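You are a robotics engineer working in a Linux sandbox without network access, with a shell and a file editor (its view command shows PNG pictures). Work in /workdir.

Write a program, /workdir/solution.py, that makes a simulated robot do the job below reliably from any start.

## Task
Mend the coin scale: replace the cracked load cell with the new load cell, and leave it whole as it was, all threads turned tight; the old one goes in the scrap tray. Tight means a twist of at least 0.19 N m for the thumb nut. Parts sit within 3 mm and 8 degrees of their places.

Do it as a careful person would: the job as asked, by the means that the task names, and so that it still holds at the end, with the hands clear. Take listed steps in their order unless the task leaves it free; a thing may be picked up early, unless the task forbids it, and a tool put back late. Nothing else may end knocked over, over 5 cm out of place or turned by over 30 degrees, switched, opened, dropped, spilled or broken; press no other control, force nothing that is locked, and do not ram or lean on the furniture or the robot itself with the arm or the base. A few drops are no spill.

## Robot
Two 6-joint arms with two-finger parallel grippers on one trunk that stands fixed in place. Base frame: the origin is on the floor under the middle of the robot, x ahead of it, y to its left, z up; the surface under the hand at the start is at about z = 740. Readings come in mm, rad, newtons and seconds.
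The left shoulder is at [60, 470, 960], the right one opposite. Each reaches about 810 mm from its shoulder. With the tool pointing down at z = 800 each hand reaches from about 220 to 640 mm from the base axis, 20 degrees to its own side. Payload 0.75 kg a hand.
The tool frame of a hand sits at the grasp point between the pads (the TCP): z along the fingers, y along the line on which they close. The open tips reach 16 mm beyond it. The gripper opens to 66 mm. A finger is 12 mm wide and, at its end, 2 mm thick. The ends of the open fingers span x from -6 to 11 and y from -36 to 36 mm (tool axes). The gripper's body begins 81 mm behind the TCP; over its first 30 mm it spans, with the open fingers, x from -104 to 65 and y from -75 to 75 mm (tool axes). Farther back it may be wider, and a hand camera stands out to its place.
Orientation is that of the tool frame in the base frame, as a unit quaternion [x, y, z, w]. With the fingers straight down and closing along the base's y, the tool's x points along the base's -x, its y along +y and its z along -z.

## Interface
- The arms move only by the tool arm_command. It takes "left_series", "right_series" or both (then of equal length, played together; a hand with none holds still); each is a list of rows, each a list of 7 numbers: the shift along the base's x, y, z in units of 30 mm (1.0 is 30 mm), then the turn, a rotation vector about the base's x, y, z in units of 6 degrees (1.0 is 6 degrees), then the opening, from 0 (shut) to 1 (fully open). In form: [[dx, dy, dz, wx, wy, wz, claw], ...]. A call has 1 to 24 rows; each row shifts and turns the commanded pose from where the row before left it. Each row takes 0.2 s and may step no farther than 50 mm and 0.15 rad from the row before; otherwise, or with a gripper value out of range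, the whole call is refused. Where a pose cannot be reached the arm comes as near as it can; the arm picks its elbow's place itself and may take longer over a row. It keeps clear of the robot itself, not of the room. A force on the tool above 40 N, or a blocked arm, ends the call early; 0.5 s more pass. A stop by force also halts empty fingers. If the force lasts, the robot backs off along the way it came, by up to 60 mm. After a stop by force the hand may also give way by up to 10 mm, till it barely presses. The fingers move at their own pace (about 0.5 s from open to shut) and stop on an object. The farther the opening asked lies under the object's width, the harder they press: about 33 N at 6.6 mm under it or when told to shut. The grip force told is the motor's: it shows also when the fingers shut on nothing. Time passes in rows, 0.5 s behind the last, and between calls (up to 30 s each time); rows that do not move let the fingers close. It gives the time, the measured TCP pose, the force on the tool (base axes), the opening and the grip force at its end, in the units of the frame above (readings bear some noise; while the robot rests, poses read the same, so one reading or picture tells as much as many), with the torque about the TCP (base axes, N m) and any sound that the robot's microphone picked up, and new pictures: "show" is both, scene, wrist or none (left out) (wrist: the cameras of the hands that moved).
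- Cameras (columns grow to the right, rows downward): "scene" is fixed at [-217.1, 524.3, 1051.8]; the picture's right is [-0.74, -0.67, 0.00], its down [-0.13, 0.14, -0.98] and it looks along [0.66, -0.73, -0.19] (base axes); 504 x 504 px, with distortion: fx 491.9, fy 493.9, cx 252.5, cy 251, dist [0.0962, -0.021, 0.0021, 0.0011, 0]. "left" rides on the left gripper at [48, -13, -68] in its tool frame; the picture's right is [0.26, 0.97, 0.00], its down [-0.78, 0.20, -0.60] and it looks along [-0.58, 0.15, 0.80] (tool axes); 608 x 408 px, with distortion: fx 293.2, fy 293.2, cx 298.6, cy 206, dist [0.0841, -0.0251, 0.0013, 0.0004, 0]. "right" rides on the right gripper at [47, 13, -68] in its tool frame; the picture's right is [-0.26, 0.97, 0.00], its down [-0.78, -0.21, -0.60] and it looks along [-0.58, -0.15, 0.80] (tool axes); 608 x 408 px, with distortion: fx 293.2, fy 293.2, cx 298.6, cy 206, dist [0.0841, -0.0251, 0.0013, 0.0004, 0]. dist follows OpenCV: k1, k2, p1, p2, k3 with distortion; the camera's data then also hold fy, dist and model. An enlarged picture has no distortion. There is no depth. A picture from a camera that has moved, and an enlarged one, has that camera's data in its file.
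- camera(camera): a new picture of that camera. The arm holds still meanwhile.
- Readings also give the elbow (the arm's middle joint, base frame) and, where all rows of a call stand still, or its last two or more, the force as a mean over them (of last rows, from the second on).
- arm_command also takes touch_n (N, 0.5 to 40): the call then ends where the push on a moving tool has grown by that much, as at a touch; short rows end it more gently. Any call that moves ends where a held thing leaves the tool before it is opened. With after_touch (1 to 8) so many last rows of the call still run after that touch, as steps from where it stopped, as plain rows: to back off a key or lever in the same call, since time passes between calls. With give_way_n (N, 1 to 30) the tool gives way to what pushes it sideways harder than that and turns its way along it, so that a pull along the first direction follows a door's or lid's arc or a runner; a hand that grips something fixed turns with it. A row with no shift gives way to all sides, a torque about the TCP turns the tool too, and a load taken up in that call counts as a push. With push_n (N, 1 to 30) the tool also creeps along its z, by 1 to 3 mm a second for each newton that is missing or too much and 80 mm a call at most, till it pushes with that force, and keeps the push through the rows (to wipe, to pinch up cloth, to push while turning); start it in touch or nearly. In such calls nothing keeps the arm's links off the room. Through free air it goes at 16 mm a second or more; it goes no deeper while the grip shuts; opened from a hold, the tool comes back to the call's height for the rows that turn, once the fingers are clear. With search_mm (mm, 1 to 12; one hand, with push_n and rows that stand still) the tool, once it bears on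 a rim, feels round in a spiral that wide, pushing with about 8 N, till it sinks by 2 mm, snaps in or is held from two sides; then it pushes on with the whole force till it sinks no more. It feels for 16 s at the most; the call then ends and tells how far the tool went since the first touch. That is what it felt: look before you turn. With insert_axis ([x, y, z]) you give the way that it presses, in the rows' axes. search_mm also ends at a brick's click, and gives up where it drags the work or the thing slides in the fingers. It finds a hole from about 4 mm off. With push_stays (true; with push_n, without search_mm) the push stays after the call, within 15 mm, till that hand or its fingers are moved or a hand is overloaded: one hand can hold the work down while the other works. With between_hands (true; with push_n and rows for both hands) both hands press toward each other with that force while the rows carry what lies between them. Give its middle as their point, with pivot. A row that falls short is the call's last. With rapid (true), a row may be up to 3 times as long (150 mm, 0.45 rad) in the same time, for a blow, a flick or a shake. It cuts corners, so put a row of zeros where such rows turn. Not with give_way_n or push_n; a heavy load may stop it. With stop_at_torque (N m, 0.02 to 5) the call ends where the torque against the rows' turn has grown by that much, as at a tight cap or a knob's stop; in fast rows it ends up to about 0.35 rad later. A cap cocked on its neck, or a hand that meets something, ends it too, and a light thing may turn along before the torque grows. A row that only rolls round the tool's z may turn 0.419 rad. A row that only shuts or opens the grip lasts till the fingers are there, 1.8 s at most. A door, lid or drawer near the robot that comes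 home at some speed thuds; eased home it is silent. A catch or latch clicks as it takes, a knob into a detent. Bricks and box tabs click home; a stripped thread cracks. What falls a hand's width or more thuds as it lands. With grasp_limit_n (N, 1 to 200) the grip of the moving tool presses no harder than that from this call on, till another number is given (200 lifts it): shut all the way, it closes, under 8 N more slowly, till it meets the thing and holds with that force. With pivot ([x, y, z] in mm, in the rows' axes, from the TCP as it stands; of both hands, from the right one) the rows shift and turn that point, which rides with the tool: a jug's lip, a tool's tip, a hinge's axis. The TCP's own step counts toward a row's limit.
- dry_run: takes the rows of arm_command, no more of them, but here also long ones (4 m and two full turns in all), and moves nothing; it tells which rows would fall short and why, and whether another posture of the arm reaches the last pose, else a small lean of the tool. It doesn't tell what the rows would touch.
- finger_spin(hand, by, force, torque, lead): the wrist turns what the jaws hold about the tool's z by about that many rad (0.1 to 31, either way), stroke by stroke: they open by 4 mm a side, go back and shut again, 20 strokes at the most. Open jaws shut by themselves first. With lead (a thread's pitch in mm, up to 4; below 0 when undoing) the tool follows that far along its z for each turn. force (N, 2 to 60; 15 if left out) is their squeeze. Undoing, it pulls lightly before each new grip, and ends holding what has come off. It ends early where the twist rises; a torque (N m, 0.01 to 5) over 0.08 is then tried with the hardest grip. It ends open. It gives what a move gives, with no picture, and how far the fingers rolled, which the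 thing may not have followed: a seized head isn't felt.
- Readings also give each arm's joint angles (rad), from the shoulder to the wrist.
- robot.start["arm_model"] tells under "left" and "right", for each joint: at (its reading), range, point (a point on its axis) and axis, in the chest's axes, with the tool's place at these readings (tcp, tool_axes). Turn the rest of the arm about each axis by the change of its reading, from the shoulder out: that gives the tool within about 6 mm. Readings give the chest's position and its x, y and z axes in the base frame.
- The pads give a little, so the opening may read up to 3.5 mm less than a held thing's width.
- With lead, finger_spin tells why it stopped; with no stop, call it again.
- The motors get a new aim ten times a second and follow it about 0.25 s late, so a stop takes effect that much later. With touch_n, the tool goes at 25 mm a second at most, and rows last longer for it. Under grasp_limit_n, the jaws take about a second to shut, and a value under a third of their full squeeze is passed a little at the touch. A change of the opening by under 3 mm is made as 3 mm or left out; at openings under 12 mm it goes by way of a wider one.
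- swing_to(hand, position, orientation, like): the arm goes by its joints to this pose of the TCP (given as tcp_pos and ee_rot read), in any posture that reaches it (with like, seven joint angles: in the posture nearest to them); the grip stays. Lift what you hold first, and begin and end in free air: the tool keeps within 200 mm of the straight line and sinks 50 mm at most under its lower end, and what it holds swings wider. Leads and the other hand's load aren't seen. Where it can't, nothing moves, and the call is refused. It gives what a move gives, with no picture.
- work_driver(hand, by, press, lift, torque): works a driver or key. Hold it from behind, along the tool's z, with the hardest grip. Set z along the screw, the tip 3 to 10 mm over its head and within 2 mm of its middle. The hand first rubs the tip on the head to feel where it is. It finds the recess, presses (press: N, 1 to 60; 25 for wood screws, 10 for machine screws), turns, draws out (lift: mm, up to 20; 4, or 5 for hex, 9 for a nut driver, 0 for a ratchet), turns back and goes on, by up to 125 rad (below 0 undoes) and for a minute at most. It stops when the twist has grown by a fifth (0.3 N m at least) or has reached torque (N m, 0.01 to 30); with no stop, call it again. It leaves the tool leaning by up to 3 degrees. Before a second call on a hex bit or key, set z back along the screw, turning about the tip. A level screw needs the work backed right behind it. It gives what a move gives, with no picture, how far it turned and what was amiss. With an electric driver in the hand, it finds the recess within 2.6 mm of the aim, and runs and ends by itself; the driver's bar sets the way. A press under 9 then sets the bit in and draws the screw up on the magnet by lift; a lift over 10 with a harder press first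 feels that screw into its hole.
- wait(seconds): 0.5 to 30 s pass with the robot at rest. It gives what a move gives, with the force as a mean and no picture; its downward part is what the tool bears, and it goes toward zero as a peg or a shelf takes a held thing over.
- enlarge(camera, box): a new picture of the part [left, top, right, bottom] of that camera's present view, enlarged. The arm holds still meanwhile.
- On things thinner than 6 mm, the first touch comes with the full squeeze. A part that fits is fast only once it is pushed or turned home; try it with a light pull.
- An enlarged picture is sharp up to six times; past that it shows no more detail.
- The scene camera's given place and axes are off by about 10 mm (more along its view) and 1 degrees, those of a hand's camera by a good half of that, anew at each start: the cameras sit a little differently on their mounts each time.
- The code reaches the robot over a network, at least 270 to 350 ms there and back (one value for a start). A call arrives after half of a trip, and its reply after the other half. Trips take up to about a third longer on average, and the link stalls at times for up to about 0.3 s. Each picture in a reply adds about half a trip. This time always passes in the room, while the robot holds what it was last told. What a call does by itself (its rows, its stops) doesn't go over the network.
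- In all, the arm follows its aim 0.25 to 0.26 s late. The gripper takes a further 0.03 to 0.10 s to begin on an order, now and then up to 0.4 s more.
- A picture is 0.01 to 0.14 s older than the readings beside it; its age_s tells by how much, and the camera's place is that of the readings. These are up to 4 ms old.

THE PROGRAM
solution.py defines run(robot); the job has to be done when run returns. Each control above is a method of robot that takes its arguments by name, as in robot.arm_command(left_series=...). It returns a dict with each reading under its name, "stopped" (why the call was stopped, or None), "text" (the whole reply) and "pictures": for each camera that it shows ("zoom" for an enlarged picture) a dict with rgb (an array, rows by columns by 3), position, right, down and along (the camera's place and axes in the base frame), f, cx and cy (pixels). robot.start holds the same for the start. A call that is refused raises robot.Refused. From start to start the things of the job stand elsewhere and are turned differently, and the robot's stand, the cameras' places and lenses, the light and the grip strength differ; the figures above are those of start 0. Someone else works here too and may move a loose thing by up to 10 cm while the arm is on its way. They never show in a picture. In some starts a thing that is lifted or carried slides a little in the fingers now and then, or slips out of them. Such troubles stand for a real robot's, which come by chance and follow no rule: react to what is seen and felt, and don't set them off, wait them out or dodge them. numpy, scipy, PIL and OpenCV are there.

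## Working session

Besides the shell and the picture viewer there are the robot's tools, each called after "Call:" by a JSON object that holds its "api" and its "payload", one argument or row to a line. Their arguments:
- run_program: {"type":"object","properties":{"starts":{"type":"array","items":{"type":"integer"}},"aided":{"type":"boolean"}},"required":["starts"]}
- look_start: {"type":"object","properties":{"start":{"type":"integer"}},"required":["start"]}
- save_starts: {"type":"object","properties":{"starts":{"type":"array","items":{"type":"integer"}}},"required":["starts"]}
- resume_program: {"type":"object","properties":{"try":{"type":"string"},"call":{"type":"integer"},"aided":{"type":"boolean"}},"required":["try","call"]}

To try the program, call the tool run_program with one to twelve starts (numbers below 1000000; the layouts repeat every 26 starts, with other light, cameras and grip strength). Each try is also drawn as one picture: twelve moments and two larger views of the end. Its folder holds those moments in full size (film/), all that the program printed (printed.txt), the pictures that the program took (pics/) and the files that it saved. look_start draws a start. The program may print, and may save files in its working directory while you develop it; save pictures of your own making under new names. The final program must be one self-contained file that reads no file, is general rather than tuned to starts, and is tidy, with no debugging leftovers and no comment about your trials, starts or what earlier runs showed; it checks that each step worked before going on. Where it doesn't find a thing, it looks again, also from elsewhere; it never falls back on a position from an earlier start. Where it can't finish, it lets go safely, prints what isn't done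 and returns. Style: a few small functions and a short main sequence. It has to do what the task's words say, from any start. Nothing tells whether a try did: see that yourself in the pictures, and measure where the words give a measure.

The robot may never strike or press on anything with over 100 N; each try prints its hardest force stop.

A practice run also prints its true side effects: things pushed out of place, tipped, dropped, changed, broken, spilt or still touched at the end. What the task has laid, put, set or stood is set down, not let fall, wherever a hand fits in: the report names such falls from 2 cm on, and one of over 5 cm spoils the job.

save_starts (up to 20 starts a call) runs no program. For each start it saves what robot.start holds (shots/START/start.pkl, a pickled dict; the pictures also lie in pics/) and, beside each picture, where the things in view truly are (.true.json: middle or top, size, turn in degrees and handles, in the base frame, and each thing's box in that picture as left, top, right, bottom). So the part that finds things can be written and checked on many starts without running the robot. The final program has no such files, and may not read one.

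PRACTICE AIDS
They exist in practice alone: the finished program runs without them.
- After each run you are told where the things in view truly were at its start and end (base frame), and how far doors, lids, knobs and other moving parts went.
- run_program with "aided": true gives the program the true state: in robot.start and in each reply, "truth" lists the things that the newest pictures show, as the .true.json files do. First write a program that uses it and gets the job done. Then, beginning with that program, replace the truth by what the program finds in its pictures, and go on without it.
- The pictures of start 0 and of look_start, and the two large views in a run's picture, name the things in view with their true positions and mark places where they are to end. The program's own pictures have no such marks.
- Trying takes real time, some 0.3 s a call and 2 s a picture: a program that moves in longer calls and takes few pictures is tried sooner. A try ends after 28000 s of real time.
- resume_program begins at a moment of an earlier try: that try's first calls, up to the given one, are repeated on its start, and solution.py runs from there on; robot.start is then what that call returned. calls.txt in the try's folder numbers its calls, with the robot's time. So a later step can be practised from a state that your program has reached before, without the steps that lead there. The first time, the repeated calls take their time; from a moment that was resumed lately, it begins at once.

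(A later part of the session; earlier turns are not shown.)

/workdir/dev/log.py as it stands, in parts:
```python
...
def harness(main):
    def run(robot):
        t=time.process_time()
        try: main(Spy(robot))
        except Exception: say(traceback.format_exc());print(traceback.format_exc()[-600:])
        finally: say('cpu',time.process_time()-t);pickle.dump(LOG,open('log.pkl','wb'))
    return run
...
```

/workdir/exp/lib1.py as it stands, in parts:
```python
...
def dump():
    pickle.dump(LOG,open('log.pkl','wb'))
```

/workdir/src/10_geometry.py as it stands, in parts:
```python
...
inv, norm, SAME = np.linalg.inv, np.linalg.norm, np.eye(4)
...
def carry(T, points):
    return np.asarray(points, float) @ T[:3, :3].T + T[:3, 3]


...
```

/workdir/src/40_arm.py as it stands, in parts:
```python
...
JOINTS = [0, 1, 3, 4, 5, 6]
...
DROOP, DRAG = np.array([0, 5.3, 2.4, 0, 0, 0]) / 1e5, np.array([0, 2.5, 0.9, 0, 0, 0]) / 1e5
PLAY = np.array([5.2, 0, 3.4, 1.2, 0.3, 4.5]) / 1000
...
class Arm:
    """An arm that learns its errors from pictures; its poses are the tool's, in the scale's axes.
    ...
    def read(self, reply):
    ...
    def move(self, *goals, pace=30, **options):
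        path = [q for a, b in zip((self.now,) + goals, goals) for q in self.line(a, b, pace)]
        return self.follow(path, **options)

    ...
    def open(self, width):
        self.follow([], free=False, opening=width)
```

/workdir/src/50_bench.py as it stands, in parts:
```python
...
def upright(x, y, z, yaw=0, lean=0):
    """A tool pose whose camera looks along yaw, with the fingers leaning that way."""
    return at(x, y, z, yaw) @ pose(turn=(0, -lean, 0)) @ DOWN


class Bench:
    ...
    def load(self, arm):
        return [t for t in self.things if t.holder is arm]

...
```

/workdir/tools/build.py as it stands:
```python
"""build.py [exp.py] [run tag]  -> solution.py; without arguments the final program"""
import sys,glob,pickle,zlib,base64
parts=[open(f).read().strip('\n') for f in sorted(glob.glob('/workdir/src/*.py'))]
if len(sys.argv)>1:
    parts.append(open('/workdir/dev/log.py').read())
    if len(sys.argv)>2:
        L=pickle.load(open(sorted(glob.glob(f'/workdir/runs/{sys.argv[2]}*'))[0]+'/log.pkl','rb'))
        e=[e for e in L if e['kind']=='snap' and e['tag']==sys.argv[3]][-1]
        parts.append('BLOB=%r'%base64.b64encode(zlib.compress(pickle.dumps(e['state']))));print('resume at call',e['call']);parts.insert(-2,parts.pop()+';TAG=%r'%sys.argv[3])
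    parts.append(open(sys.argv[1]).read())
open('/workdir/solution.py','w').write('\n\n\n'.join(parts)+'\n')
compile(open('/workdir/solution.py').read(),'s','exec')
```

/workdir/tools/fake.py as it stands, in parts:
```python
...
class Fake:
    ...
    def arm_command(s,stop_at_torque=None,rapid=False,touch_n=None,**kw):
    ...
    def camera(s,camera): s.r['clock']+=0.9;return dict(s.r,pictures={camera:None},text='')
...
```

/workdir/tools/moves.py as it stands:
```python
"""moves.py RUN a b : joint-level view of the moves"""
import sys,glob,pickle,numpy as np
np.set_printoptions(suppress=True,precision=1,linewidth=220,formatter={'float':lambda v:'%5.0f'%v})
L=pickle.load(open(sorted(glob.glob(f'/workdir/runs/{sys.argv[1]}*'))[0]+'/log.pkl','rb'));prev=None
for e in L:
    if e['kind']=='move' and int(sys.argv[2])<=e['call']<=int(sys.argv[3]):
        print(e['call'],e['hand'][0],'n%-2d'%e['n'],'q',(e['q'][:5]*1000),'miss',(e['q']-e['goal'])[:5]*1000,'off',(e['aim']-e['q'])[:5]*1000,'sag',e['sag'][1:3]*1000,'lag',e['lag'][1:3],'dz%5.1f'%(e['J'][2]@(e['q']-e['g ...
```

```bash
cd /workdir; python3 tools/moves.py 020_start44 116 168; sed -n 186,215p runs/020_start44/log.txt | cut -c1-220
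```

```text
117 l n14 q [  731  1052   535   131  1531] miss [    1    -1     3    -1     2] off [    5   -13   -16     3     2] sag [    3     0] lag [    1    -1] dz -0.2 Fz -1.1 w41 F
119 l n2  q [  732  1064   541   130  1510] miss [    2     4   -14    -4    10] off [   -2   -17    12     6    -7] sag [    2     3] lag [    1     1] dz  1.8 Fz  0.8 w41 F
121 l n2  q [  730  1064   593   132  1462] miss [    1    -6    14    -1    -5] off [   -6   -10   -12     7     6] sag [    3     0] lag [    1     1] dz -0.4 Fz  1.8 w41 F
122 l n1  q [  731  1070   587   130  1469] miss [    1     5    -7    -1    13] off [   -1   -34    -0     7    -8] sag [    3     0] lag [   -0     0] dz -1.3 Fz -0.9 w41 F
123 l n1  q [  731  1068   588   124  1454] miss [   -0     1     2    -4    -7] off [    0   -45    -9     6     3] sag [    3     0] lag [   -1     0] dz -1.3 Fz -1.8 w41 F
124 l n1  q [  731  1066   584   124  1467] miss [    0    -2    -4    -4     8] off [    0   -26    -3     8    -5] sag [    3     0] lag [    0     0] dz  2.5 Fz  0.1 w41 F
125 l n7  q [  741   974   764   103  1316] miss [    0    -1    -1    -2     2] off [    5   -43    -0     5    -3] sag [    3     0] lag [   -1     1] dz  0.5 Fz -0.2 w24 
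126 l n15 q [  824  1115   486  -131  1538] miss [   -0    16   -33     5    24] off [    6   -30    20    -3   -24] sag [    3     0] lag [    1    -1] dz  0.1 Fz  5.0 w24 
127 l n14 q [  729  1068   583   131  1457] miss [   -0     4    -2    -2    -8] off [   -4   -18   -11     7     8] sag [    2     1] lag [    1    -1] dz -1.7 Fz  1.4 w38 F
129 l n1  q [  729  1069   590   132  1456] miss [   -0     1     6    -4   -10] off [    1   -29   -13    10    15] sag [    2     1] lag [    0     0] dz -2.4 Fz -0.9 w38 F
130 l n1  q [  729  1060   595   139  1462] miss [   -0    -4     6     3    -0] off [    0   -40   -13     6    11] sag [    3     1] lag [   -1     0] dz  0.8 Fz -1.5 w38 F
131 l n18 q [  822  1108   499  -129  1532] miss [   -3     6   -11     7    11] off [    9   -19    -2    -3    -5] sag [    3     1] lag [    1    -1] dz -0.1 Fz  0.7 w25 
132 l n14 q [  730  1064   589   130  1467] miss [    0    -0     4    -4     2] off [   -5   -13   -16    10     4] sag [    3    -0] lag [    1    -1] dz -1.0 Fz -0.2 w38 F
134 l n18 q [  822  1107   502  -123  1530] miss [   -2     7   -18    12    16] off [    8   -21     4    -7   -11] sag [    3    -0] lag [    1    -1] dz  0.7 Fz  0.2 w25 
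135 l n14 q [  729  1066   586   133  1472] miss [   -1     2    -4    -1     9] off [   -4   -16   -10     8    -4] sag [    2     1] lag [    1    -1] dz -0.3 Fz -0.2 w38 F
137 l n18 q [  823  1103   510  -125  1525] miss [   -2     4   -10    10    10] off [    8   -18    -3    -6    -6] sag [    2     1] lag [    1    -1] dz  0.2 Fz  1.3 w24 
138 l n14 q [  728  1056   606   137  1456] miss [   -2    -6    14     3    -6] off [   -3    -9   -27     4    10] sag [    4    -2] lag [    1    -1] dz -0.8 Fz  0.8 w38 F
140 l n18 q [  823  1109   501  -127  1531] miss [   -1    15   -31     7    26] off [    7   -28    16    -3   -21] sag [    4    -2] lag [    1    -1] dz  0.4 Fz  8.5 w25 
141 l n14 q [  728  1067   585   134  1467] miss [   -2     6   -10     0     7] off [   -3   -19    -6     6    -3] sag [    2    -0] lag [    1    -1] dz -0.5 Fz  0.4 w38 F
143 l n18 q [  824  1112   496  -127  1532] miss [   -1    14   -29     7    21] off [    7   -29    16    -3   -18] sag [    2    -0] lag [    1    -1] dz  0.1 Fz  1.7 w25 
144 l n14 q [  729  1060   601   136  1452] miss [   -1    -0     4     2    -6] off [   -3   -14   -18     5     9] sag [    2    -1] lag [    1    -1] dz -0.9 Fz -0.3 w38 F
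146 l n1  q [  729  1060   589   137  1461] miss [   -0     5   -12     1     5] off [    2   -49     3     5     3] sag [    1    -1] lag [   -1     0] dz  0.4 Fz -1.2 w38 F
147 l n18 q [  821  1108   492  -126  1536] miss [   -4    13   -28     9    21] off [   10   -28    14    -5   -17] sag [    1    -1] lag [    1    -1] dz  0.5 Fz  2.7 w24 
148 l n14 q [  729  1067   576   135  1474] miss [   -1     6    -9     1     4] off [   -3   -22    -5     5     0] sag [    0     1] lag [    1    -1] dz -0.9 Fz  0.6 w38 F
150 l n18 q [  821  1119   474  -125  1547] miss [   -4    20   -39    11    26] off [   10   -36    27    -7   -23] sag [    0     1] lag [    1    -1] dz -0.2 Fz  0.7 w25 
151 l n14 q [  730  1073   566   138  1479] miss [    0    11   -21     5    12] off [   -4   -28     9     1    -9] sag [   -2     5] lag [    1    -1] dz -0.1 Fz  1.1 w38 F
153 l n1  q [  729  1072   560   134  1481] miss [   -1    -1    -6     2     0] off [    2   -35     4    -1    -7] sag [   -2     5] lag [   -0     0] dz  2.3 Fz -0.8 w38 F
154 l n1  q [  730  1074   558   132  1479] miss [    0     1    -2    -2    -9] off [    1   -35    -0     5     5] sag [   -2     5] lag [   -0     0] dz -0.2 Fz  0.4 w38 F
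155 l n1  q [  730  1073   560   131  1490] miss [    1    -0     2    -2     1] off [    1   -34    -4     6     2] sag [   -2     5] lag [   -0     0] dz -0.3 Fz -1.6 w38 F
156 l n18 q [  822  1111   483  -129  1545] miss [   -2    11   -24     7    20] off [    9   -30    16    -5   -20] sag [   -2     5] lag [    1    -1] dz  0.3 Fz  4.9 w25 
157 l n14 q [  729  1062   580   132  1477] miss [   -0    -1     2    -2     1] off [   -3   -17   -10     6    -1] sag [   -2     5] lag [    1    -1] dz  0.1 Fz -0.2 w38 F
159 l n18 q [  823  1105   494  -128  1538] miss [   -2     2    -6     8     7] off [    8   -20    -3    -6    -7] sag [   -2     5] lag [    1    -1] dz  0.3 Fz  0.7 w24 
160 l n14 q [  730  1072   560   131  1489] miss [    0     8   -16    -2    12] off [   -4   -26     7     7   -11] sag [   -3     8] lag [    1    -1] dz -0.0 Fz  0.8 w38 F
162 l n18 q [  823  1096   504  -132  1531] miss [   -1    -4    -0     3     3] off [    8   -16    -5    -1    -5] sag [   -3     8] lag [    1    -1] dz  2.2 Fz  2.3 w25 
163 l n14 q [  730  1067   559   133  1495] miss [    1     4   -10     0    10] off [   -4   -24     5     5   -12] sag [   -4    10] lag [    1    -1] dz  0.9 Fz  0.0 w38 F
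165 l n1  q [  730  1068   562   133  1480] miss [   -1    -5     2     0    -9] off [    2   -18     0     3    -1] sag [   -4    10] lag [    1     0] dz  2.3 Fz  0.8 w38 F
166 l n1  q [  729  1084   546   134  1495] miss [   -0    12   -16    -1     8] off [    2   -30    19     6   -10] sag [   -6    10] lag [    1     0] dz -2.3 Fz  0.8 w38 F
167 l n1  q [  730  1081   530   134  1508] miss [    1     1   -15    -3    10] off [    1   -57    18     8   -18] sag [   -7    10] lag [   -1     0] dz  3.8 Fz -3.4 w38 F
168 l n18 q [  823  1106   466  -133  1554] miss [   -2     3   -22     3    12] off [    9   -27    18     0   -19] sag [   -7    10] lag [    1    -1] dz  4.5 Fz  1.0 w0 
[116 247s] DONE 3 unscrew thumb nut
[116 247s] SPINNER left lean 8 span 160 middle 320
[117 253s] move left 14 to [ 28.74  73.5  104.98] err [-0.97  0.27 -0.25  0.2   0.13  0.04] off [  5. -13. -16.   3.   2.  -8.] F [-8.9  7.8 -1.1] M [ 0.02 -0.07  0.03] w 40.8  
[118 253s]   scale left share 0.80 miss [-0.22 -0.02  0.08 -0.05 -0.14  0.02] sd [0.26 0.18 0.25 0.11 0.16 0.11] 
[118 253s]   spot thumb nut  True share 0.70 n 114 moved [ 0.05  0.01 -0.17  0.09 -0.22 -0.  ] at [28.08 72.02 58.63  0.09 -0.22 -0.  ]
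[118 253s] HEIGHT -0.17 True yaw None
[119 255s] move left 2 to [28.84 73.45 93.77] err [-0.28 -0.78  1.81  0.16 -0.12 -0.19] off [ -2. -17.  12.   6.  -7.  -8.] F [ 0.8 -1.   0.8] M [0.04 0.04 0.09] w 40.8  
[120 255s]   scale left share 0.81 miss [-0.02 -0.   -0.15 -0.12 -0.06  0.05] sd [0.22 0.17 0.23 0.1  0.15 0.11] 
[120 255s]   spot thumb nut  True share 0.73 n 114 moved [0.13 0.18 0.53 0.12 0.05 0.  ] at [28.13 72.2  59.15  0.12  0.05  0.  ]
[120 255s] HEIGHT 0.35 True yaw None
[121 257s] move left 2 to [28.85 73.46 80.52] err [-1.12  0.62 -0.43  0.12 -0.   -0.43] off [ -6. -10. -12.   7.   6.  -0.] F [ 1.3 -3.3  1.8] M [0.05 0.06 0.05] w 40.8  
[122 258s] move left 1 to [28.76 73.46 80.09] err [-1.64  0.84 -1.3   0.45  0.43 -0.35] off [ -1. -34.  -0.   7.  -8.  10.] F [-1.3  2.1 -0.9] M [ 0.03  0.03 -0.08] w 40.8  
[123 259s] move left 1 to [28.75 73.39 80.51] err [ 1.28  0.   -1.32 -0.   -0.36 -0.04] off [  0. -45.  -9.   6.   3.   9.] F [ 7.6 -6.5 -1.8] M [ 0.01  0.05 -0.06] w 40.8  
[124 260s] move left 1 to [28.75 73.39 79.2 ] err [ 0.29  0.8   2.5   0.23 -0.09 -0.01] off [  0. -26.  -3.   8.  -5.   2.] F [-8.8  7.   0.1] M [ 0.   -0.03 -0.06] w 40.8  
[125 263s] move left 7 to [28.05 73.71 81.74] err [ 0.17  0.42  0.52  0.13 -0.14 -0.62] off [  5. -43.  -0.   5.  -3.  16.] F [ 9.9 -7.8 -0.2] M [ 0.04  0.17 -0.24] w 24.0 {'opening': 0} 
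[125 263s] SWING 30 step 5 down 0.0 -> yaw 269.4 off [ 0.2   0.46  1.76  0.18 -0.09 -0.  ]
[126 267s] move left 15 to [26.73 70.94 82.28] err [-0.54 -0.37  0.14  0.18  0.53 -0.25] off [  6. -30.  20.  -3. -24.  14.] F [-2.5  3.2  5. ] M [ 0.09  0.11 -0.07] w 24.0 {'opening': None} 
[126 267s] SWING 131 step 9 down 0.0 -> yaw 399.7 off [-0.53 -0.35  1.91  0.2   0.55  0.  ]
[127 271s] move left 14 to [28.83 73.45 82.42] err [ 1.67 -0.51 -1.67 -0.13 -0.36  0.15] off [ -4. -18. -11.   7.   8.  -5.] F [ 2.6 -3.4  1.4] M [0.09 0.02 0.1 ] w 38.0 {'opening': np.float64(38.0)} 
[127 271s] SWING -160 step 12 down 0.0 -> yaw 240.2 off [ 1.67 -0.5   0.24 -0.13 -0.36 -0.  ]
[128 271s]   scale left share 0.78 miss [ 0.27 -0.03 -0.7  -0.22 -0.15 -0.11] sd [0.18 0.16 0.2  0.1  0.14 0.1 ] 
[128 271s]   spot thumb nut  True share 0.76 n 116 moved [ 0.13  0.34  0.51 -0.13 -0.16  0.  ] at [28.15 72.33 59.66 -0.13 -0.16  0.  ]
[128 271s] HEIGHT 0.86 True yaw 240.15048685454704
[129 273s] move left 1 to [28.85 73.5  80.09] err [ 0.92  0.41 -2.4   0.06 -0.29 -0.14] off [  1. -29. -13.  10.  15.   5.] F [ 7.6 -6.8 -0.9] M [-0.02 -0.09  0.05] w 38.0  
[130 274s] move left 1 to [28.82 73.54 81.05] err [-0.94  0.07  0.78 -0.07  0.19  0.01] off [  0. -40. -13.   6.  11.   6.] F [10.3 -9.1 -1.5] M [ 0.   -0.03 -0.05] w 38.0  
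[131 279s] move left 18 to [26.6  70.96 82.38] err [-0.11  0.81 -0.13  0.01  0.55 -0.25] off [  9. -19.  -2.  -3.  -5.  15.] F [-7.8  9.9  0.7] M [-0.27 -0.14 -0.09] w 24.6 {'opening': 0} 
[131 279s] SWING 160 step 9 down 0.0 -> yaw 399.8 off [-0.22  0.84  1.23  0.16  0.64 -0.  ]
[132 283s] move left 14 to [28.83 73.45 82.25] err [-0.36  1.29 -0.96  0.37  0.08  0.06] off [ -5. -13. -16.  10.   4.  -5.] F [-9.8  8.4 -0.2] M [0.01 0.   0.04] w 37.6 {'opening': np.float64(38.0)} 
[132 283s] SWING -160 step 12 down 0.0 -> yaw 240.1 off [-0.37  1.3   0.27  0.37  0.08 -0.  ]
[133 283s]   scale left share 0.78 miss [ 0.29 -0.32  0.57 -0.08 -0.19 -0.27] sd [0.18 0.16 0.21 0.1  0.14 0.1 ] 
```

```bash
cd /workdir; cat > tmp/a4.py <<'E'
exec(open('/workdir/tools/dev.py').read())
np.set_printoptions(formatter={'float':lambda v:'%5.1f'%v})
L=pickle.load(open(glob.glob('/workdir/runs/%s*'%sys.argv[1])[0]+'/log.pkl','rb'));h=sys.argv[2]
S=pickle.load(open('/workdir/shots/0/start.pkl','rb'))
pq=None
for e in L:
    if e['kind']=='move' and e['hand']==h and int(sys.argv[3])<=e['call']<=int(sys.argv[4]):
        lev=e['J'][2];u=e['q']-e['aim']+DROOP*lev+e['lag']*(PLAY+DRAG*abs(lev))
        W=carry(e['T'],[(0,0,-200)])[0]-[60,470*(1 if h=='left' else -1),960];n=W/norm(W)
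        Jw=e['J'][:3]+np.cross(np.radians(e['J'][3:]).T,-200*e['T'][:3,2]).T
        r=n@Jw@u
        print(e['call'],'n%-2d'%e['n'],'el %4.0f'%(e['q'][2]*1000),'R %.1f'%norm(W),'rad %5.2f'%r,'u',u*1000,'lag',e['lag'][1:3],'cart',e['J']@u,'w%.0f'%e['width'],'F' if e['free'] else '',e['stop'] or '')
E
python3 tmp/a4.py 020_start44 left 60 168
```

```text
74 n22 el  939 R 564.5 rad -2.16 u [ -3.2 -10.9  19.6   3.5 -16.8  -3.8] lag [  1.0  -1.0] cart [  0.4   1.2   0.3  -0.5  -0.2   0.0] w40 F 
76 n2  el  935 R 565.0 rad  0.86 u [ -2.7   2.9  -7.8   5.5   5.4  -3.0] lag [  1.0   1.0] cart [  0.8  -0.2   0.7  -0.2   0.2   0.1] w40 F 
78 n2  el  954 R 562.8 rad  0.83 u [  0.6   0.1  -7.4  -1.9   1.5   1.7] lag [  1.0   1.0] cart [  1.2  -1.3   2.1  -0.2  -0.3   0.0] w40 F 
79 n1  el  960 R 562.1 rad -0.80 u [ -0.2  -5.9   7.1   1.6 -10.4  -1.6] lag [  1.0   0.0] cart [  0.5  -0.8   1.3  -0.5  -0.3  -0.1] w40 F 
80 n1  el  964 R 561.7 rad -0.45 u [ -0.1  -3.3   4.0   3.9 -11.0  -4.1] lag [ -0.0   0.0] cart [  0.5  -1.6   0.7  -0.6  -0.2  -0.2] w40 F 
81 n7  el  961 R 561.9 rad  0.23 u [ -0.5  -0.3  -2.0  -2.3  -7.2 -18.3] lag [  0.0   0.0] cart [  1.9  -1.0   0.8  -0.3  -0.5  -1.1] w24  
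82 n13 el  957 R 562.4 rad  0.44 u [  1.4  -0.9  -3.9   2.7  -4.0 -15.1] lag [ -0.0   0.0] cart [  0.3  -2.4   1.7  -0.5  -0.2  -0.9] w24  
83 n14 el  949 R 563.3 rad  0.82 u [  0.1   0.3  -7.4   0.3  -2.5   2.5] lag [ -0.0   0.0] cart [  1.6  -2.0   2.0  -0.4  -0.3   0.1] w38 F 
85 n1  el  957 R 562.5 rad -0.92 u [  0.4  -8.1   8.1   0.0 -11.8  -3.4] lag [  1.0   0.0] cart [  0.6  -1.0   2.2  -0.5  -0.4  -0.2] w38 F 
86 n14 el  953 R 562.9 rad  0.38 u [ -0.8  -0.6  -3.4   2.4   2.8 -18.1] lag [ -0.0   0.0] cart [  0.3  -0.4   1.3  -0.1   0.1  -1.0] w25  
87 n14 el  954 R 562.8 rad -0.13 u [ -0.8  -4.8   1.2   1.5  -4.8   4.2] lag [ -0.0   0.0] cart [  0.9  -0.8   2.3  -0.4  -0.3   0.3] w38 F 
89 n14 el  953 R 562.9 rad  0.09 u [ -0.1  -4.0  -0.8   3.1  -4.0 -11.2] lag [  0.0   0.0] cart [  0.6  -1.5   2.4  -0.5  -0.2  -0.6] w24  
90 n14 el  952 R 563.0 rad -0.01 u [  1.2  -0.3   0.0  -2.6  -9.8   6.9] lag [  0.0   0.0] cart [  1.2  -1.6   0.2  -0.3  -0.5   0.3] w38 F 
92 n14 el  941 R 564.2 rad  1.16 u [ -0.5   1.5 -10.5   0.8   8.0 -13.4] lag [  0.0   0.0] cart [  0.8  -0.8   2.2  -0.1  -0.0  -0.7] w25  
93 n14 el  941 R 564.2 rad -0.03 u [ -0.9  -3.1   0.3   2.8   2.2   8.0] lag [  0.0   0.0] cart [ -0.1   0.1   1.7  -0.1   0.1   0.5] w38 F 
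95 n1  el  941 R 564.3 rad -0.00 u [  0.4  -3.1   0.0  -2.1  -1.8   5.0] lag [ -0.0   0.0] cart [  0.6  -0.4   1.7  -0.1  -0.3   0.2] w38 F 
96 n14 el  940 R 564.4 rad  0.08 u [ -0.9  -4.0  -0.8   3.9  -2.7  -4.6] lag [ -0.0   0.0] cart [  0.6  -1.1   2.4  -0.5  -0.1  -0.2] w25  
97 n14 el  944 R 563.9 rad -0.57 u [ -0.5  -2.8   5.1   2.5  -3.2   3.2] lag [  0.0   0.0] cart [ -0.4   0.2   0.1  -0.1   0.1   0.2] w38 F 
99 n1  el  943 R 564.1 rad  0.14 u [  0.6  -2.6  -1.3   2.6  -3.9  -3.3] lag [ -0.0   0.0] cart [  0.3  -1.7   1.8  -0.4  -0.2  -0.2] w38 F 
100 n14 el  941 R 564.3 rad  0.17 u [  0.4  -3.4  -1.6   4.2  -3.3 -15.2] lag [  0.0   0.0] cart [  0.2  -1.8   2.4  -0.5  -0.1  -0.8] w24  
101 n14 el  943 R 564.0 rad -0.34 u [ -0.3  -3.6   3.1   0.1  -5.7  10.0] lag [  0.0   0.0] cart [  0.6  -0.5   1.1  -0.3  -0.2   0.6] w38 F 
103 n14 el  940 R 564.4 rad  0.29 u [ -0.2  -4.6  -2.6   4.1   0.4 -15.5] lag [  1.0   0.0] cart [  0.3  -1.4   3.3  -0.4  -0.1  -0.8] w25  
105 n14 el  943 R 564.0 rad -0.39 u [ -0.7  -4.5   3.5  -1.2  -3.5   5.1] lag [  0.0   0.0] cart [  0.7   0.2   1.5  -0.1  -0.2   0.3] w38 F 
107 n1  el  958 R 562.3 rad -1.76 u [  0.4 -12.6  15.5   2.4 -18.8  -8.3] lag [ -1.0   0.0] cart [  0.2  -1.2   2.5  -0.8  -0.5  -0.5] w38 F 
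108 n6  el  963 R 561.8 rad -0.53 u [  1.6 -10.0   4.7  -3.3 -11.0  -7.2] lag [  1.0   0.0] cart [  1.2  -1.8   4.2  -0.6  -0.8  -0.6] w25  
110 n4  el  951 R 563.1 rad -0.85 u [  1.4   0.0   7.6  -3.0  -4.8   0.3] lag [ -1.0  -1.0] cart [ -0.9   0.7  -2.3   0.2  -0.0  -0.1] w25  
112 n8  el 1276 R 519.5 rad  0.67 u [ -4.2   0.3  -4.3  -5.7   1.1  -2.2] lag [  1.0   1.0] cart [  3.0   1.7   1.0   0.1  -0.3  -0.0] w25 F 
114 n6  el 1269 R 520.6 rad  1.10 u [ -0.2  -5.8  -7.1  -2.2   8.1  -1.9] lag [  1.0  -0.3] cart [  1.8  -0.9   4.9  -0.1  -0.3  -0.2] w25  
115 n3  el 1262 R 521.7 rad  0.39 u [ -0.6   3.6  -2.5  -5.4   4.4   2.9] lag [ -1.0  -1.0] cart [  0.3   1.4  -1.2   0.4   0.1   0.1] w38 F 
117 n14 el  535 R 597.1 rad -0.11 u [  0.4  -3.6   2.2  -1.8  -2.1   3.5] lag [  1.0  -1.0] cart [  0.4  -0.1   1.5  -0.0  -0.2   0.2] w41 F 
119 n2  el  541 R 596.7 rad  0.70 u [  2.7   0.5 -13.5  -5.3   6.9   3.4] lag [  1.0   1.0] cart [  0.6  -1.3   3.6   0.0  -0.4  -0.0] w41 F 
121 n2  el  593 R 593.8 rad -0.64 u [  0.4  -6.9  10.7  -5.8  -6.6  -4.2] lag [  1.0   1.0] cart [  0.5   0.8   0.8   0.1  -0.4  -0.2] w41 F 
122 n1  el  587 R 594.2 rad  0.40 u [  0.7   2.5  -6.8  -6.5   7.6  -5.4] lag [ -0.0   0.0] cart [  0.3   0.9   0.4   0.4  -0.1  -0.4] w41 F 
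123 n1  el  588 R 594.1 rad -0.08 u [ -0.4  -1.8   1.4  -6.8  -3.5  -5.0] lag [ -1.0   0.0] cart [  1.5   0.7   0.5   0.1  -0.5  -0.3] w41 F 
124 n1  el  584 R 594.4 rad  0.27 u [ -0.3  -5.0  -4.6  -6.8   5.2  -0.1] lag [  0.1   0.0] cart [  1.5   0.7   4.1   0.1  -0.4  -0.1] w41 F 
125 n7  el  764 R 581.5 rad  0.08 u [ -0.3  -3.4  -1.0  -5.9   2.2 -11.5] lag [ -1.0   1.0] cart [  1.0   0.8   2.2   0.2  -0.4  -0.7] w24  
126 n15 el  486 R 599.4 rad  1.44 u [ -0.8  13.3 -32.9   1.3  24.6  -9.7] lag [  1.0  -1.0] cart [  0.3   0.0   1.9   0.2   0.3  -0.3] w24  
127 n14 el  583 R 594.4 rad  0.12 u [ -0.7   0.9  -2.1  -6.0  -8.1   0.1] lag [  1.0  -1.0] cart [  2.5  -0.1   0.0  -0.1  -0.6   0.1] w38 F 
129 n1  el  590 R 594.0 rad -0.35 u [ -0.6  -1.4   5.9  -9.3 -14.3  -4.6] lag [  0.1   0.0] cart [  2.8   0.5  -1.1   0.0  -0.8  -0.2] w38 F 
130 n1  el  595 R 593.7 rad -0.32 u [ -0.4  -6.1   5.3  -4.9 -10.4  -1.1] lag [ -1.0   0.0] cart [  2.1  -0.2   2.0  -0.2  -0.7   0.0] w38 F 
131 n18 el  499 R 598.9 rad  0.54 u [ -3.5   2.7 -11.8   2.0   5.8 -10.4] lag [  1.0  -1.0] cart [  1.8   0.5   1.9  -0.2   0.0  -0.3] w25  
132 n14 el  589 R 594.1 rad -0.18 u [ -0.3  -3.2   3.0  -8.9  -3.5   0.7] lag [  1.0  -1.0] cart [  1.6   1.2   0.8   0.2  -0.5   0.0] w38 F 
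134 n18 el  502 R 598.7 rad  0.81 u [ -2.7   4.4 -17.6   5.8  11.4 -15.5] lag [  1.0  -1.0] cart [  0.9  -0.3   2.5  -0.2   0.2  -0.6] w25  
135 n14 el  586 R 594.3 rad  0.22 u [ -1.2  -0.4  -3.7  -6.6   4.5  -1.4] lag [  1.0  -1.0] cart [  1.3   1.5   1.2   0.3  -0.2  -0.1] w38 F 
137 n18 el  510 R 598.3 rad  0.49 u [ -2.5   1.6 -10.3   4.4   6.5 -14.3] lag [  1.0  -1.0] cart [  0.9  -0.0   2.0  -0.2   0.2  -0.6] w24  
138 n14 el  606 R 593.0 rad -0.83 u [ -2.6  -8.0  13.5  -2.9  -9.3  -0.8] lag [  1.0  -1.0] cart [  1.4   1.7   0.6  -0.0  -0.3   0.2] w38 F 
140 n18 el  501 R 598.8 rad  1.34 u [ -2.1  11.2 -29.2   1.4  21.5  -6.8] lag [  1.0  -1.0] cart [  0.9   0.4   2.0   0.1   0.2  -0.1] w25  
141 n14 el  585 R 594.3 rad  0.43 u [ -2.5   2.2  -7.4  -5.2   3.0   0.8] lag [  1.0  -1.0] cart [  2.3   1.3   0.8   0.1  -0.3   0.1] w38 F 
143 n18 el  496 R 599.0 rad  1.32 u [ -2.1  11.9 -29.2   1.5  18.0 -12.9] lag [  1.0  -1.0] cart [  1.4   0.0   1.6   0.0   0.1  -0.5] w25  
144 n14 el  601 R 593.3 rad -0.25 u [ -2.3  -2.7   4.1  -3.3  -8.8  -3.5] lag [  1.0  -1.0] cart [  2.3   0.7   0.3  -0.1  -0.5  -0.0] w38 F 
146 n1  el  589 R 594.1 rad  0.63 u [ -1.8   2.6 -10.7  -4.4  -2.5  -5.2] lag [ -1.0   0.0] cart [  3.2  -0.3   1.6  -0.2  -0.7  -0.2] w38 F 
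147 n18 el  492 R 599.1 rad  1.21 u [ -5.2  11.4 -26.9   4.1  17.3  -9.4] lag [  1.0  -1.0] cart [  2.1   1.2   1.2  -0.0   0.3  -0.1] w24  
148 n14 el  576 R 594.8 rad  0.47 u [ -2.1   4.9  -8.3  -4.3   0.3   0.8] lag [  1.0  -1.0] cart [  2.3   0.8  -0.5   0.1  -0.3   0.1] w38 F 
150 n18 el  474 R 599.9 rad  1.68 u [ -5.2  19.4 -40.0   6.1  23.5 -12.7] lag [  1.0  -1.0] cart [  2.0   0.7   0.3  -0.1   0.4  -0.2] w25  
151 n14 el  566 R 595.4 rad  1.22 u [ -1.4  10.9 -22.0  -0.3   8.8   2.8] lag [  1.0  -1.0] cart [  1.8  -0.5   0.1  -0.1  -0.1   0.2] w38 F 
153 n1  el  560 R 595.7 rad  0.61 u [ -2.3   1.3 -11.1  -0.1   7.5   0.3] lag [ -0.2   0.0] cart [  1.5   0.5   2.6  -0.1  -0.1   0.1] w38 F 
154 n1  el  558 R 595.8 rad  0.38 u [ -1.2   3.2  -7.0  -4.7  -4.6   0.0] lag [ -0.0   0.0] cart [  2.6  -0.1   0.1  -0.1  -0.5   0.1] w38 F 
155 n1  el  560 R 595.8 rad  0.18 u [ -0.7   1.6  -3.4  -5.4  -1.4  -0.6] lag [ -0.0   0.0] cart [  1.6   0.5  -0.1   0.1  -0.3  -0.0] w38 F 
156 n18 el  483 R 599.6 rad  1.28 u [ -3.8  13.5 -29.5   3.7  19.9 -10.3] lag [  1.0  -1.0] cart [  1.3   0.8   0.7   0.1   0.3  -0.2] w25  
157 n14 el  580 R 594.6 rad  0.17 u [ -1.9   0.8  -2.9  -4.7   0.8   0.5] lag [  1.0  -1.0] cart [  1.7   1.2   0.3   0.1  -0.2   0.1] w38 F 
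159 n18 el  494 R 599.0 rad  0.46 u [ -3.3   3.7 -10.2   4.6   6.9 -12.1] lag [  1.0  -1.0] cart [  0.9   0.6   0.7  -0.1   0.3  -0.4] w24  
160 n14 el  560 R 595.7 rad  1.13 u [ -1.6   9.8 -20.6  -5.5  11.5   1.6] lag [  1.0  -1.0] cart [  2.1   0.8   0.2   0.3  -0.2   0.1] w38 F 
162 n18 el  504 R 598.6 rad  0.37 u [ -2.9  -0.4  -8.0  -0.4   5.4  -9.3] lag [  1.0  -1.0] cart [  1.7   0.8   2.7  -0.1  -0.1  -0.3] w25  
163 n14 el  559 R 595.8 rad  1.00 u [ -0.9   7.1 -18.2  -3.8  12.6   5.5] lag [  1.0  -1.0] cart [  1.2   0.6   1.1   0.2  -0.0   0.3] w38 F 
165 n1  el  562 R 595.6 rad  0.42 u [ -2.3   1.1  -7.7  -3.6   0.5  -1.8] lag [  1.0   0.0] cart [  2.5   0.6   1.6  -0.1  -0.4   0.0] w38 F 
166 n1  el  546 R 596.5 rad  1.36 u [ -1.9  13.6 -25.9  -4.5  10.1  -1.7] lag [  1.0   0.0] cart [  2.7   0.3  -0.4   0.1  -0.3  -0.1] w38 F 
167 n1  el  530 R 597.3 rad  1.27 u [ -0.8  12.7 -25.3  -7.0  18.3  -2.1] lag [ -0.9   0.0] cart [  1.3   1.3  -0.2   0.5  -0.0  -0.2] w38 F 
168 n18 el  466 R 600.3 rad  1.29 u [ -3.8  10.2 -31.7  -1.5  19.8 -11.8] lag [  1.0  -1.0] cart [  2.6   1.0   3.5   0.1  -0.1  -0.3] w0  
```

```bash
cd /workdir; ls exp runs/020_start44; head -c 600 runs/020_start44/calls.txt; ls runs/020_start44/pics | head -5; cat runs/020_start44/pics/$(ls runs/020_start44/pics | grep json | sed -n 30p); ls runs/00[1-6]*
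```

```text
exp:
e1.py
e10.py
e11.py
e2.py
e3.py
e4.py
e5.py
e6.py
e7.py
e8.py
e9.py
kin.py
lib0.py
lib1.py

runs/020_start44:
calls.txt
film
film.png
log.pkl
log.txt
pics
printed.txt
solution.py
1 4.1 s arm_command
2 9.0 s arm_command
3 13.2 s arm_command
4 14.8 s arm_command
5 15.1 s camera
6 16.8 s arm_command
7 17.1 s camera
8 18.7 s arm_command
9 19.1 s camera
10 19.9 s camera
11 25.2 s arm_command
12 25.5 s camera
13 30.0 s arm_command
14 30.3 s camera
15 34.5 s arm_command
16 34.8 s camera
17 38.1 s arm_command
18 38.4 s camera
19 41.3 s arm_command
20 41.6 s camera
21 46.1 s arm_command
22 55.7 s arm_command
23 57.3 s arm_command
24 57.6 s camera
25 59.2 s arm_command
26 59.6 s camera
27 61.2 s arm_command
28 61.5 s camera
29 62.3 s camera
30 68.0 s arm_command
31 68.3 s camera000_left.json
000_left.png
000_right.json
000_right.png
000_scene.json
{"position": [468.3, -249.1, 881.1], "right": [0.966, -0.2582, 0.014], "down": [-0.2143, -0.7689, 0.6024], "along": [-0.1448, -0.5849, -0.7981], "f": 293.2, "cx": 298.6, "cy": 206.0, "fy": 293.2, "dist": [0.0841, -0.0251, 0.0013, 0.0004, 0], "model": "radial", "age_s": 0.038}runs/002_start1:
pics

runs/004_start0:
calls.txt
film
film.png
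pics
printed.txt
solution.py

runs/005_start13:
calls.txt
film
film.png
log.pkl
pics
printed.txt
solution.py

runs/006_start13:
calls.txt
film
film.png
pics
printed.txt
rec.pkl
solution.py
```

```bash
cd /workdir; cat > exp/e12.py <<'E'
def main(robot):
    arm=Arm(robot,'left');R=[]
    def rec(tag):
        r=arm.reply;R.append((tag,np.array(r['left_joint angles'])[JOINTS],np.array(r['left_tcp_pos']),np.array(r['left_ee_rot']),arm.q.copy(),arm.aim.copy(),arm.lag.copy(),r['text']))
    def raw(rows,tag,**k):
        arm.read(robot.arm_command(left_series=rows,**k));rec(tag)
    arm.move(upright(330,200,1000,-30));rec('a')
    arm.move(upright(440,80,930,-40));rec('b')
    arm.move(upright(470,55,900,-40));rec('c')
    for i in range(6): raw([[0,0,0,0,0,0,1]],'zero')
    for i in range(8): raw([[0,0,0,0,0,(-1)**i,1]]*3,'roll')
    for i in range(6): raw([[0,0,0,0,0,0,0.5+0.2*(-1)**i]],'grip')
    for i in range(6): raw([[0,0,0.02*(-1)**i,0,0,0,0.5]],'tiny')
    for i in range(12): raw([[0,0,0.2*(-1)**i,0,0,0,0.5]]*4,'updown')
    for i in range(12): raw([[-0.2*(-1)**i,0.2*(-1)**i,0,0,0,0,0.5]]*4,'inout')
    for i in range(3): arm.read(robot.camera(camera='left'));rec('cam')
    for i in range(3): arm.read(robot.wait(seconds=1));rec('wait')
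    pickle.dump((R,{k:v for k,v in robot.start.items() if k!='pictures'}),open('rec.pkl','wb'))
run=harness(main)
E
python3 tools/build.py exp/e12.py
```

```text
(no output)
```

Call:
{"api": "run_program", "payload": {
  "starts": [44]
}}

```text
start 44: the program ran to its end; ended at 77 s after 54 calls; force stops 0; side effects: none; picture: runs/021_start44/film.png
truly, at the start (base frame, mm): new load cell middle [323.0, 197.0, 771.0], turned -69.0 degrees; clamp plate middle [458.0, 52.0, 803.0], turned -90.0 degrees; scoop carrier middle [458.0, -45.0, 809.0], turned -90.0 degrees; coin scoop middle [458.0, -45.0, 825.0], turned -90.0 degrees; thumb nut middle [430.0, 52.0, 814.0], turned -90.0 degrees; thumb nut middle [486.0, 52.0, 814.0], turned -90.0 degrees; cracked load cell middle [458.0, 7.0, 793.0], turned -90.0 degrees; scrap top [343.0, -270.0, 753.0], turned -90.0 degrees; scrap tray middle [343.0, -270.0, 764.0], turned -90.0 degrees; repair job board middle [413.0, -20.0, 747.0], turned -90.0 degrees; coin scale base middle [458.0, -20.0, 783.0], turned -90.0 degrees; leaflet middle [724.0, 98.0, 873.0], turned -88.0 degrees
truly, at the end (base frame, mm): new load cell middle [323.0, 197.0, 771.0], turned -69.0 degrees; clamp plate middle [458.0, 52.0, 803.0], turned -90.0 degrees; scoop carrier middle [458.0, -45.0, 809.0], turned -90.0 degrees; coin scoop middle [458.0, -45.0, 825.0], turned -90.0 degrees; thumb nut middle [430.0, 52.0, 814.0], turned -90.0 degrees; thumb nut middle [486.0, 52.0, 814.0], turned -90.0 degrees; cracked load cell middle [458.0, 7.0, 793.0], turned -90.0 degrees; scrap top [343.0, -270.0, 753.0], turned -90.0 degrees; coin scale base middle [458.0, -20.0, 783.0], turned -90.0 degrees; repair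 job board middle [413.0, -20.0, 747.0], turned -90.0 degrees; leaflet middle [724.0, 98.0, 873.0], turned -88.0 degrees; scrap tray middle [343.0, -270.0, 764.0], turned -90.0 degrees; goods board middle [571.0, 275.0, 554.0], turned -90.0 degrees
Traceback (most recent call last):
  File "solution.py", line 1531, in run
    try: main(Spy(robot))
         ~~~~^^^^^^^^^^^^
  File "solution.py", line 1580, in main
    for i in range(3): arm.read(robot.camera(camera='left'));rec('cam')
                       ~~~~~~~~^^^^^^^^^^^^^^^^^^^^^^^^^^^^^
  File "solution.py", line 497, in read
    told = pose(reply[self.name + '_tcp_pos'], Rotation.from_quat(reply[self.name + '_ee_rot']).as_rotvec(True))
                ~~~~~^^^^^^^^^^^^^^^^^^^^^^^^
KeyError: 'left_tcp_pos'
```

```bash
cd /workdir; sed -i "/rec('cam')/d" exp/e12.py; python3 tools/build.py exp/e12.py
```

```text
(no output)
```

Call:
{"api": "run_program", "payload": {
  "starts": [44]
}}

```text
start 44: the program ran to its end; ended at 83 s after 56 calls; force stops 0; side effects: none; picture: runs/022_start44/film.png
truly, at the start (base frame, mm): new load cell middle [323.0, 197.0, 771.0], turned -69.0 degrees; clamp plate middle [458.0, 52.0, 803.0], turned -90.0 degrees; scoop carrier middle [458.0, -45.0, 809.0], turned -90.0 degrees; coin scoop middle [458.0, -45.0, 825.0], turned -90.0 degrees; thumb nut middle [430.0, 52.0, 814.0], turned -90.0 degrees; thumb nut middle [486.0, 52.0, 814.0], turned -90.0 degrees; cracked load cell middle [458.0, 7.0, 793.0], turned -90.0 degrees; scrap top [343.0, -270.0, 753.0], turned -90.0 degrees; scrap tray middle [343.0, -270.0, 764.0], turned -90.0 degrees; repair job board middle [413.0, -20.0, 747.0], turned -90.0 degrees; coin scale base middle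 [458.0, -20.0, 783.0], turned -90.0 degrees; leaflet middle [724.0, 98.0, 873.0], turned -88.0 degrees
truly, at the end (base frame, mm): new load cell middle [323.0, 197.0, 771.0], turned -69.0 degrees; clamp plate middle [458.0, 52.0, 803.0], turned -90.0 degrees; scoop carrier middle [458.0, -45.0, 809.0], turned -90.0 degrees; coin scoop middle [458.0, -45.0, 825.0], turned -90.0 degrees; thumb nut middle [430.0, 52.0, 814.0], turned -90.0 degrees; thumb nut middle [486.0, 52.0, 814.0], turned -90.0 degrees; cracked load cell middle [458.0, 7.0, 793.0], turned -90.0 degrees; scrap top [343.0, -270.0, 753.0], turned -90.0 degrees; coin scale base middle [458.0, -20.0, 783.0], turned -90.0 degrees; repair job board middle [413.0, -20.0, 747.0], turned -90.0 degrees; leaflet middle [724.0, 98.0, 873.0], turned -88.0 degrees; scrap tray middle [343.0, -270.0, 764.0], turned -90.0 degrees; goods board middle [571.0, 275.0, 554.0], turned -90.0 degrees
```

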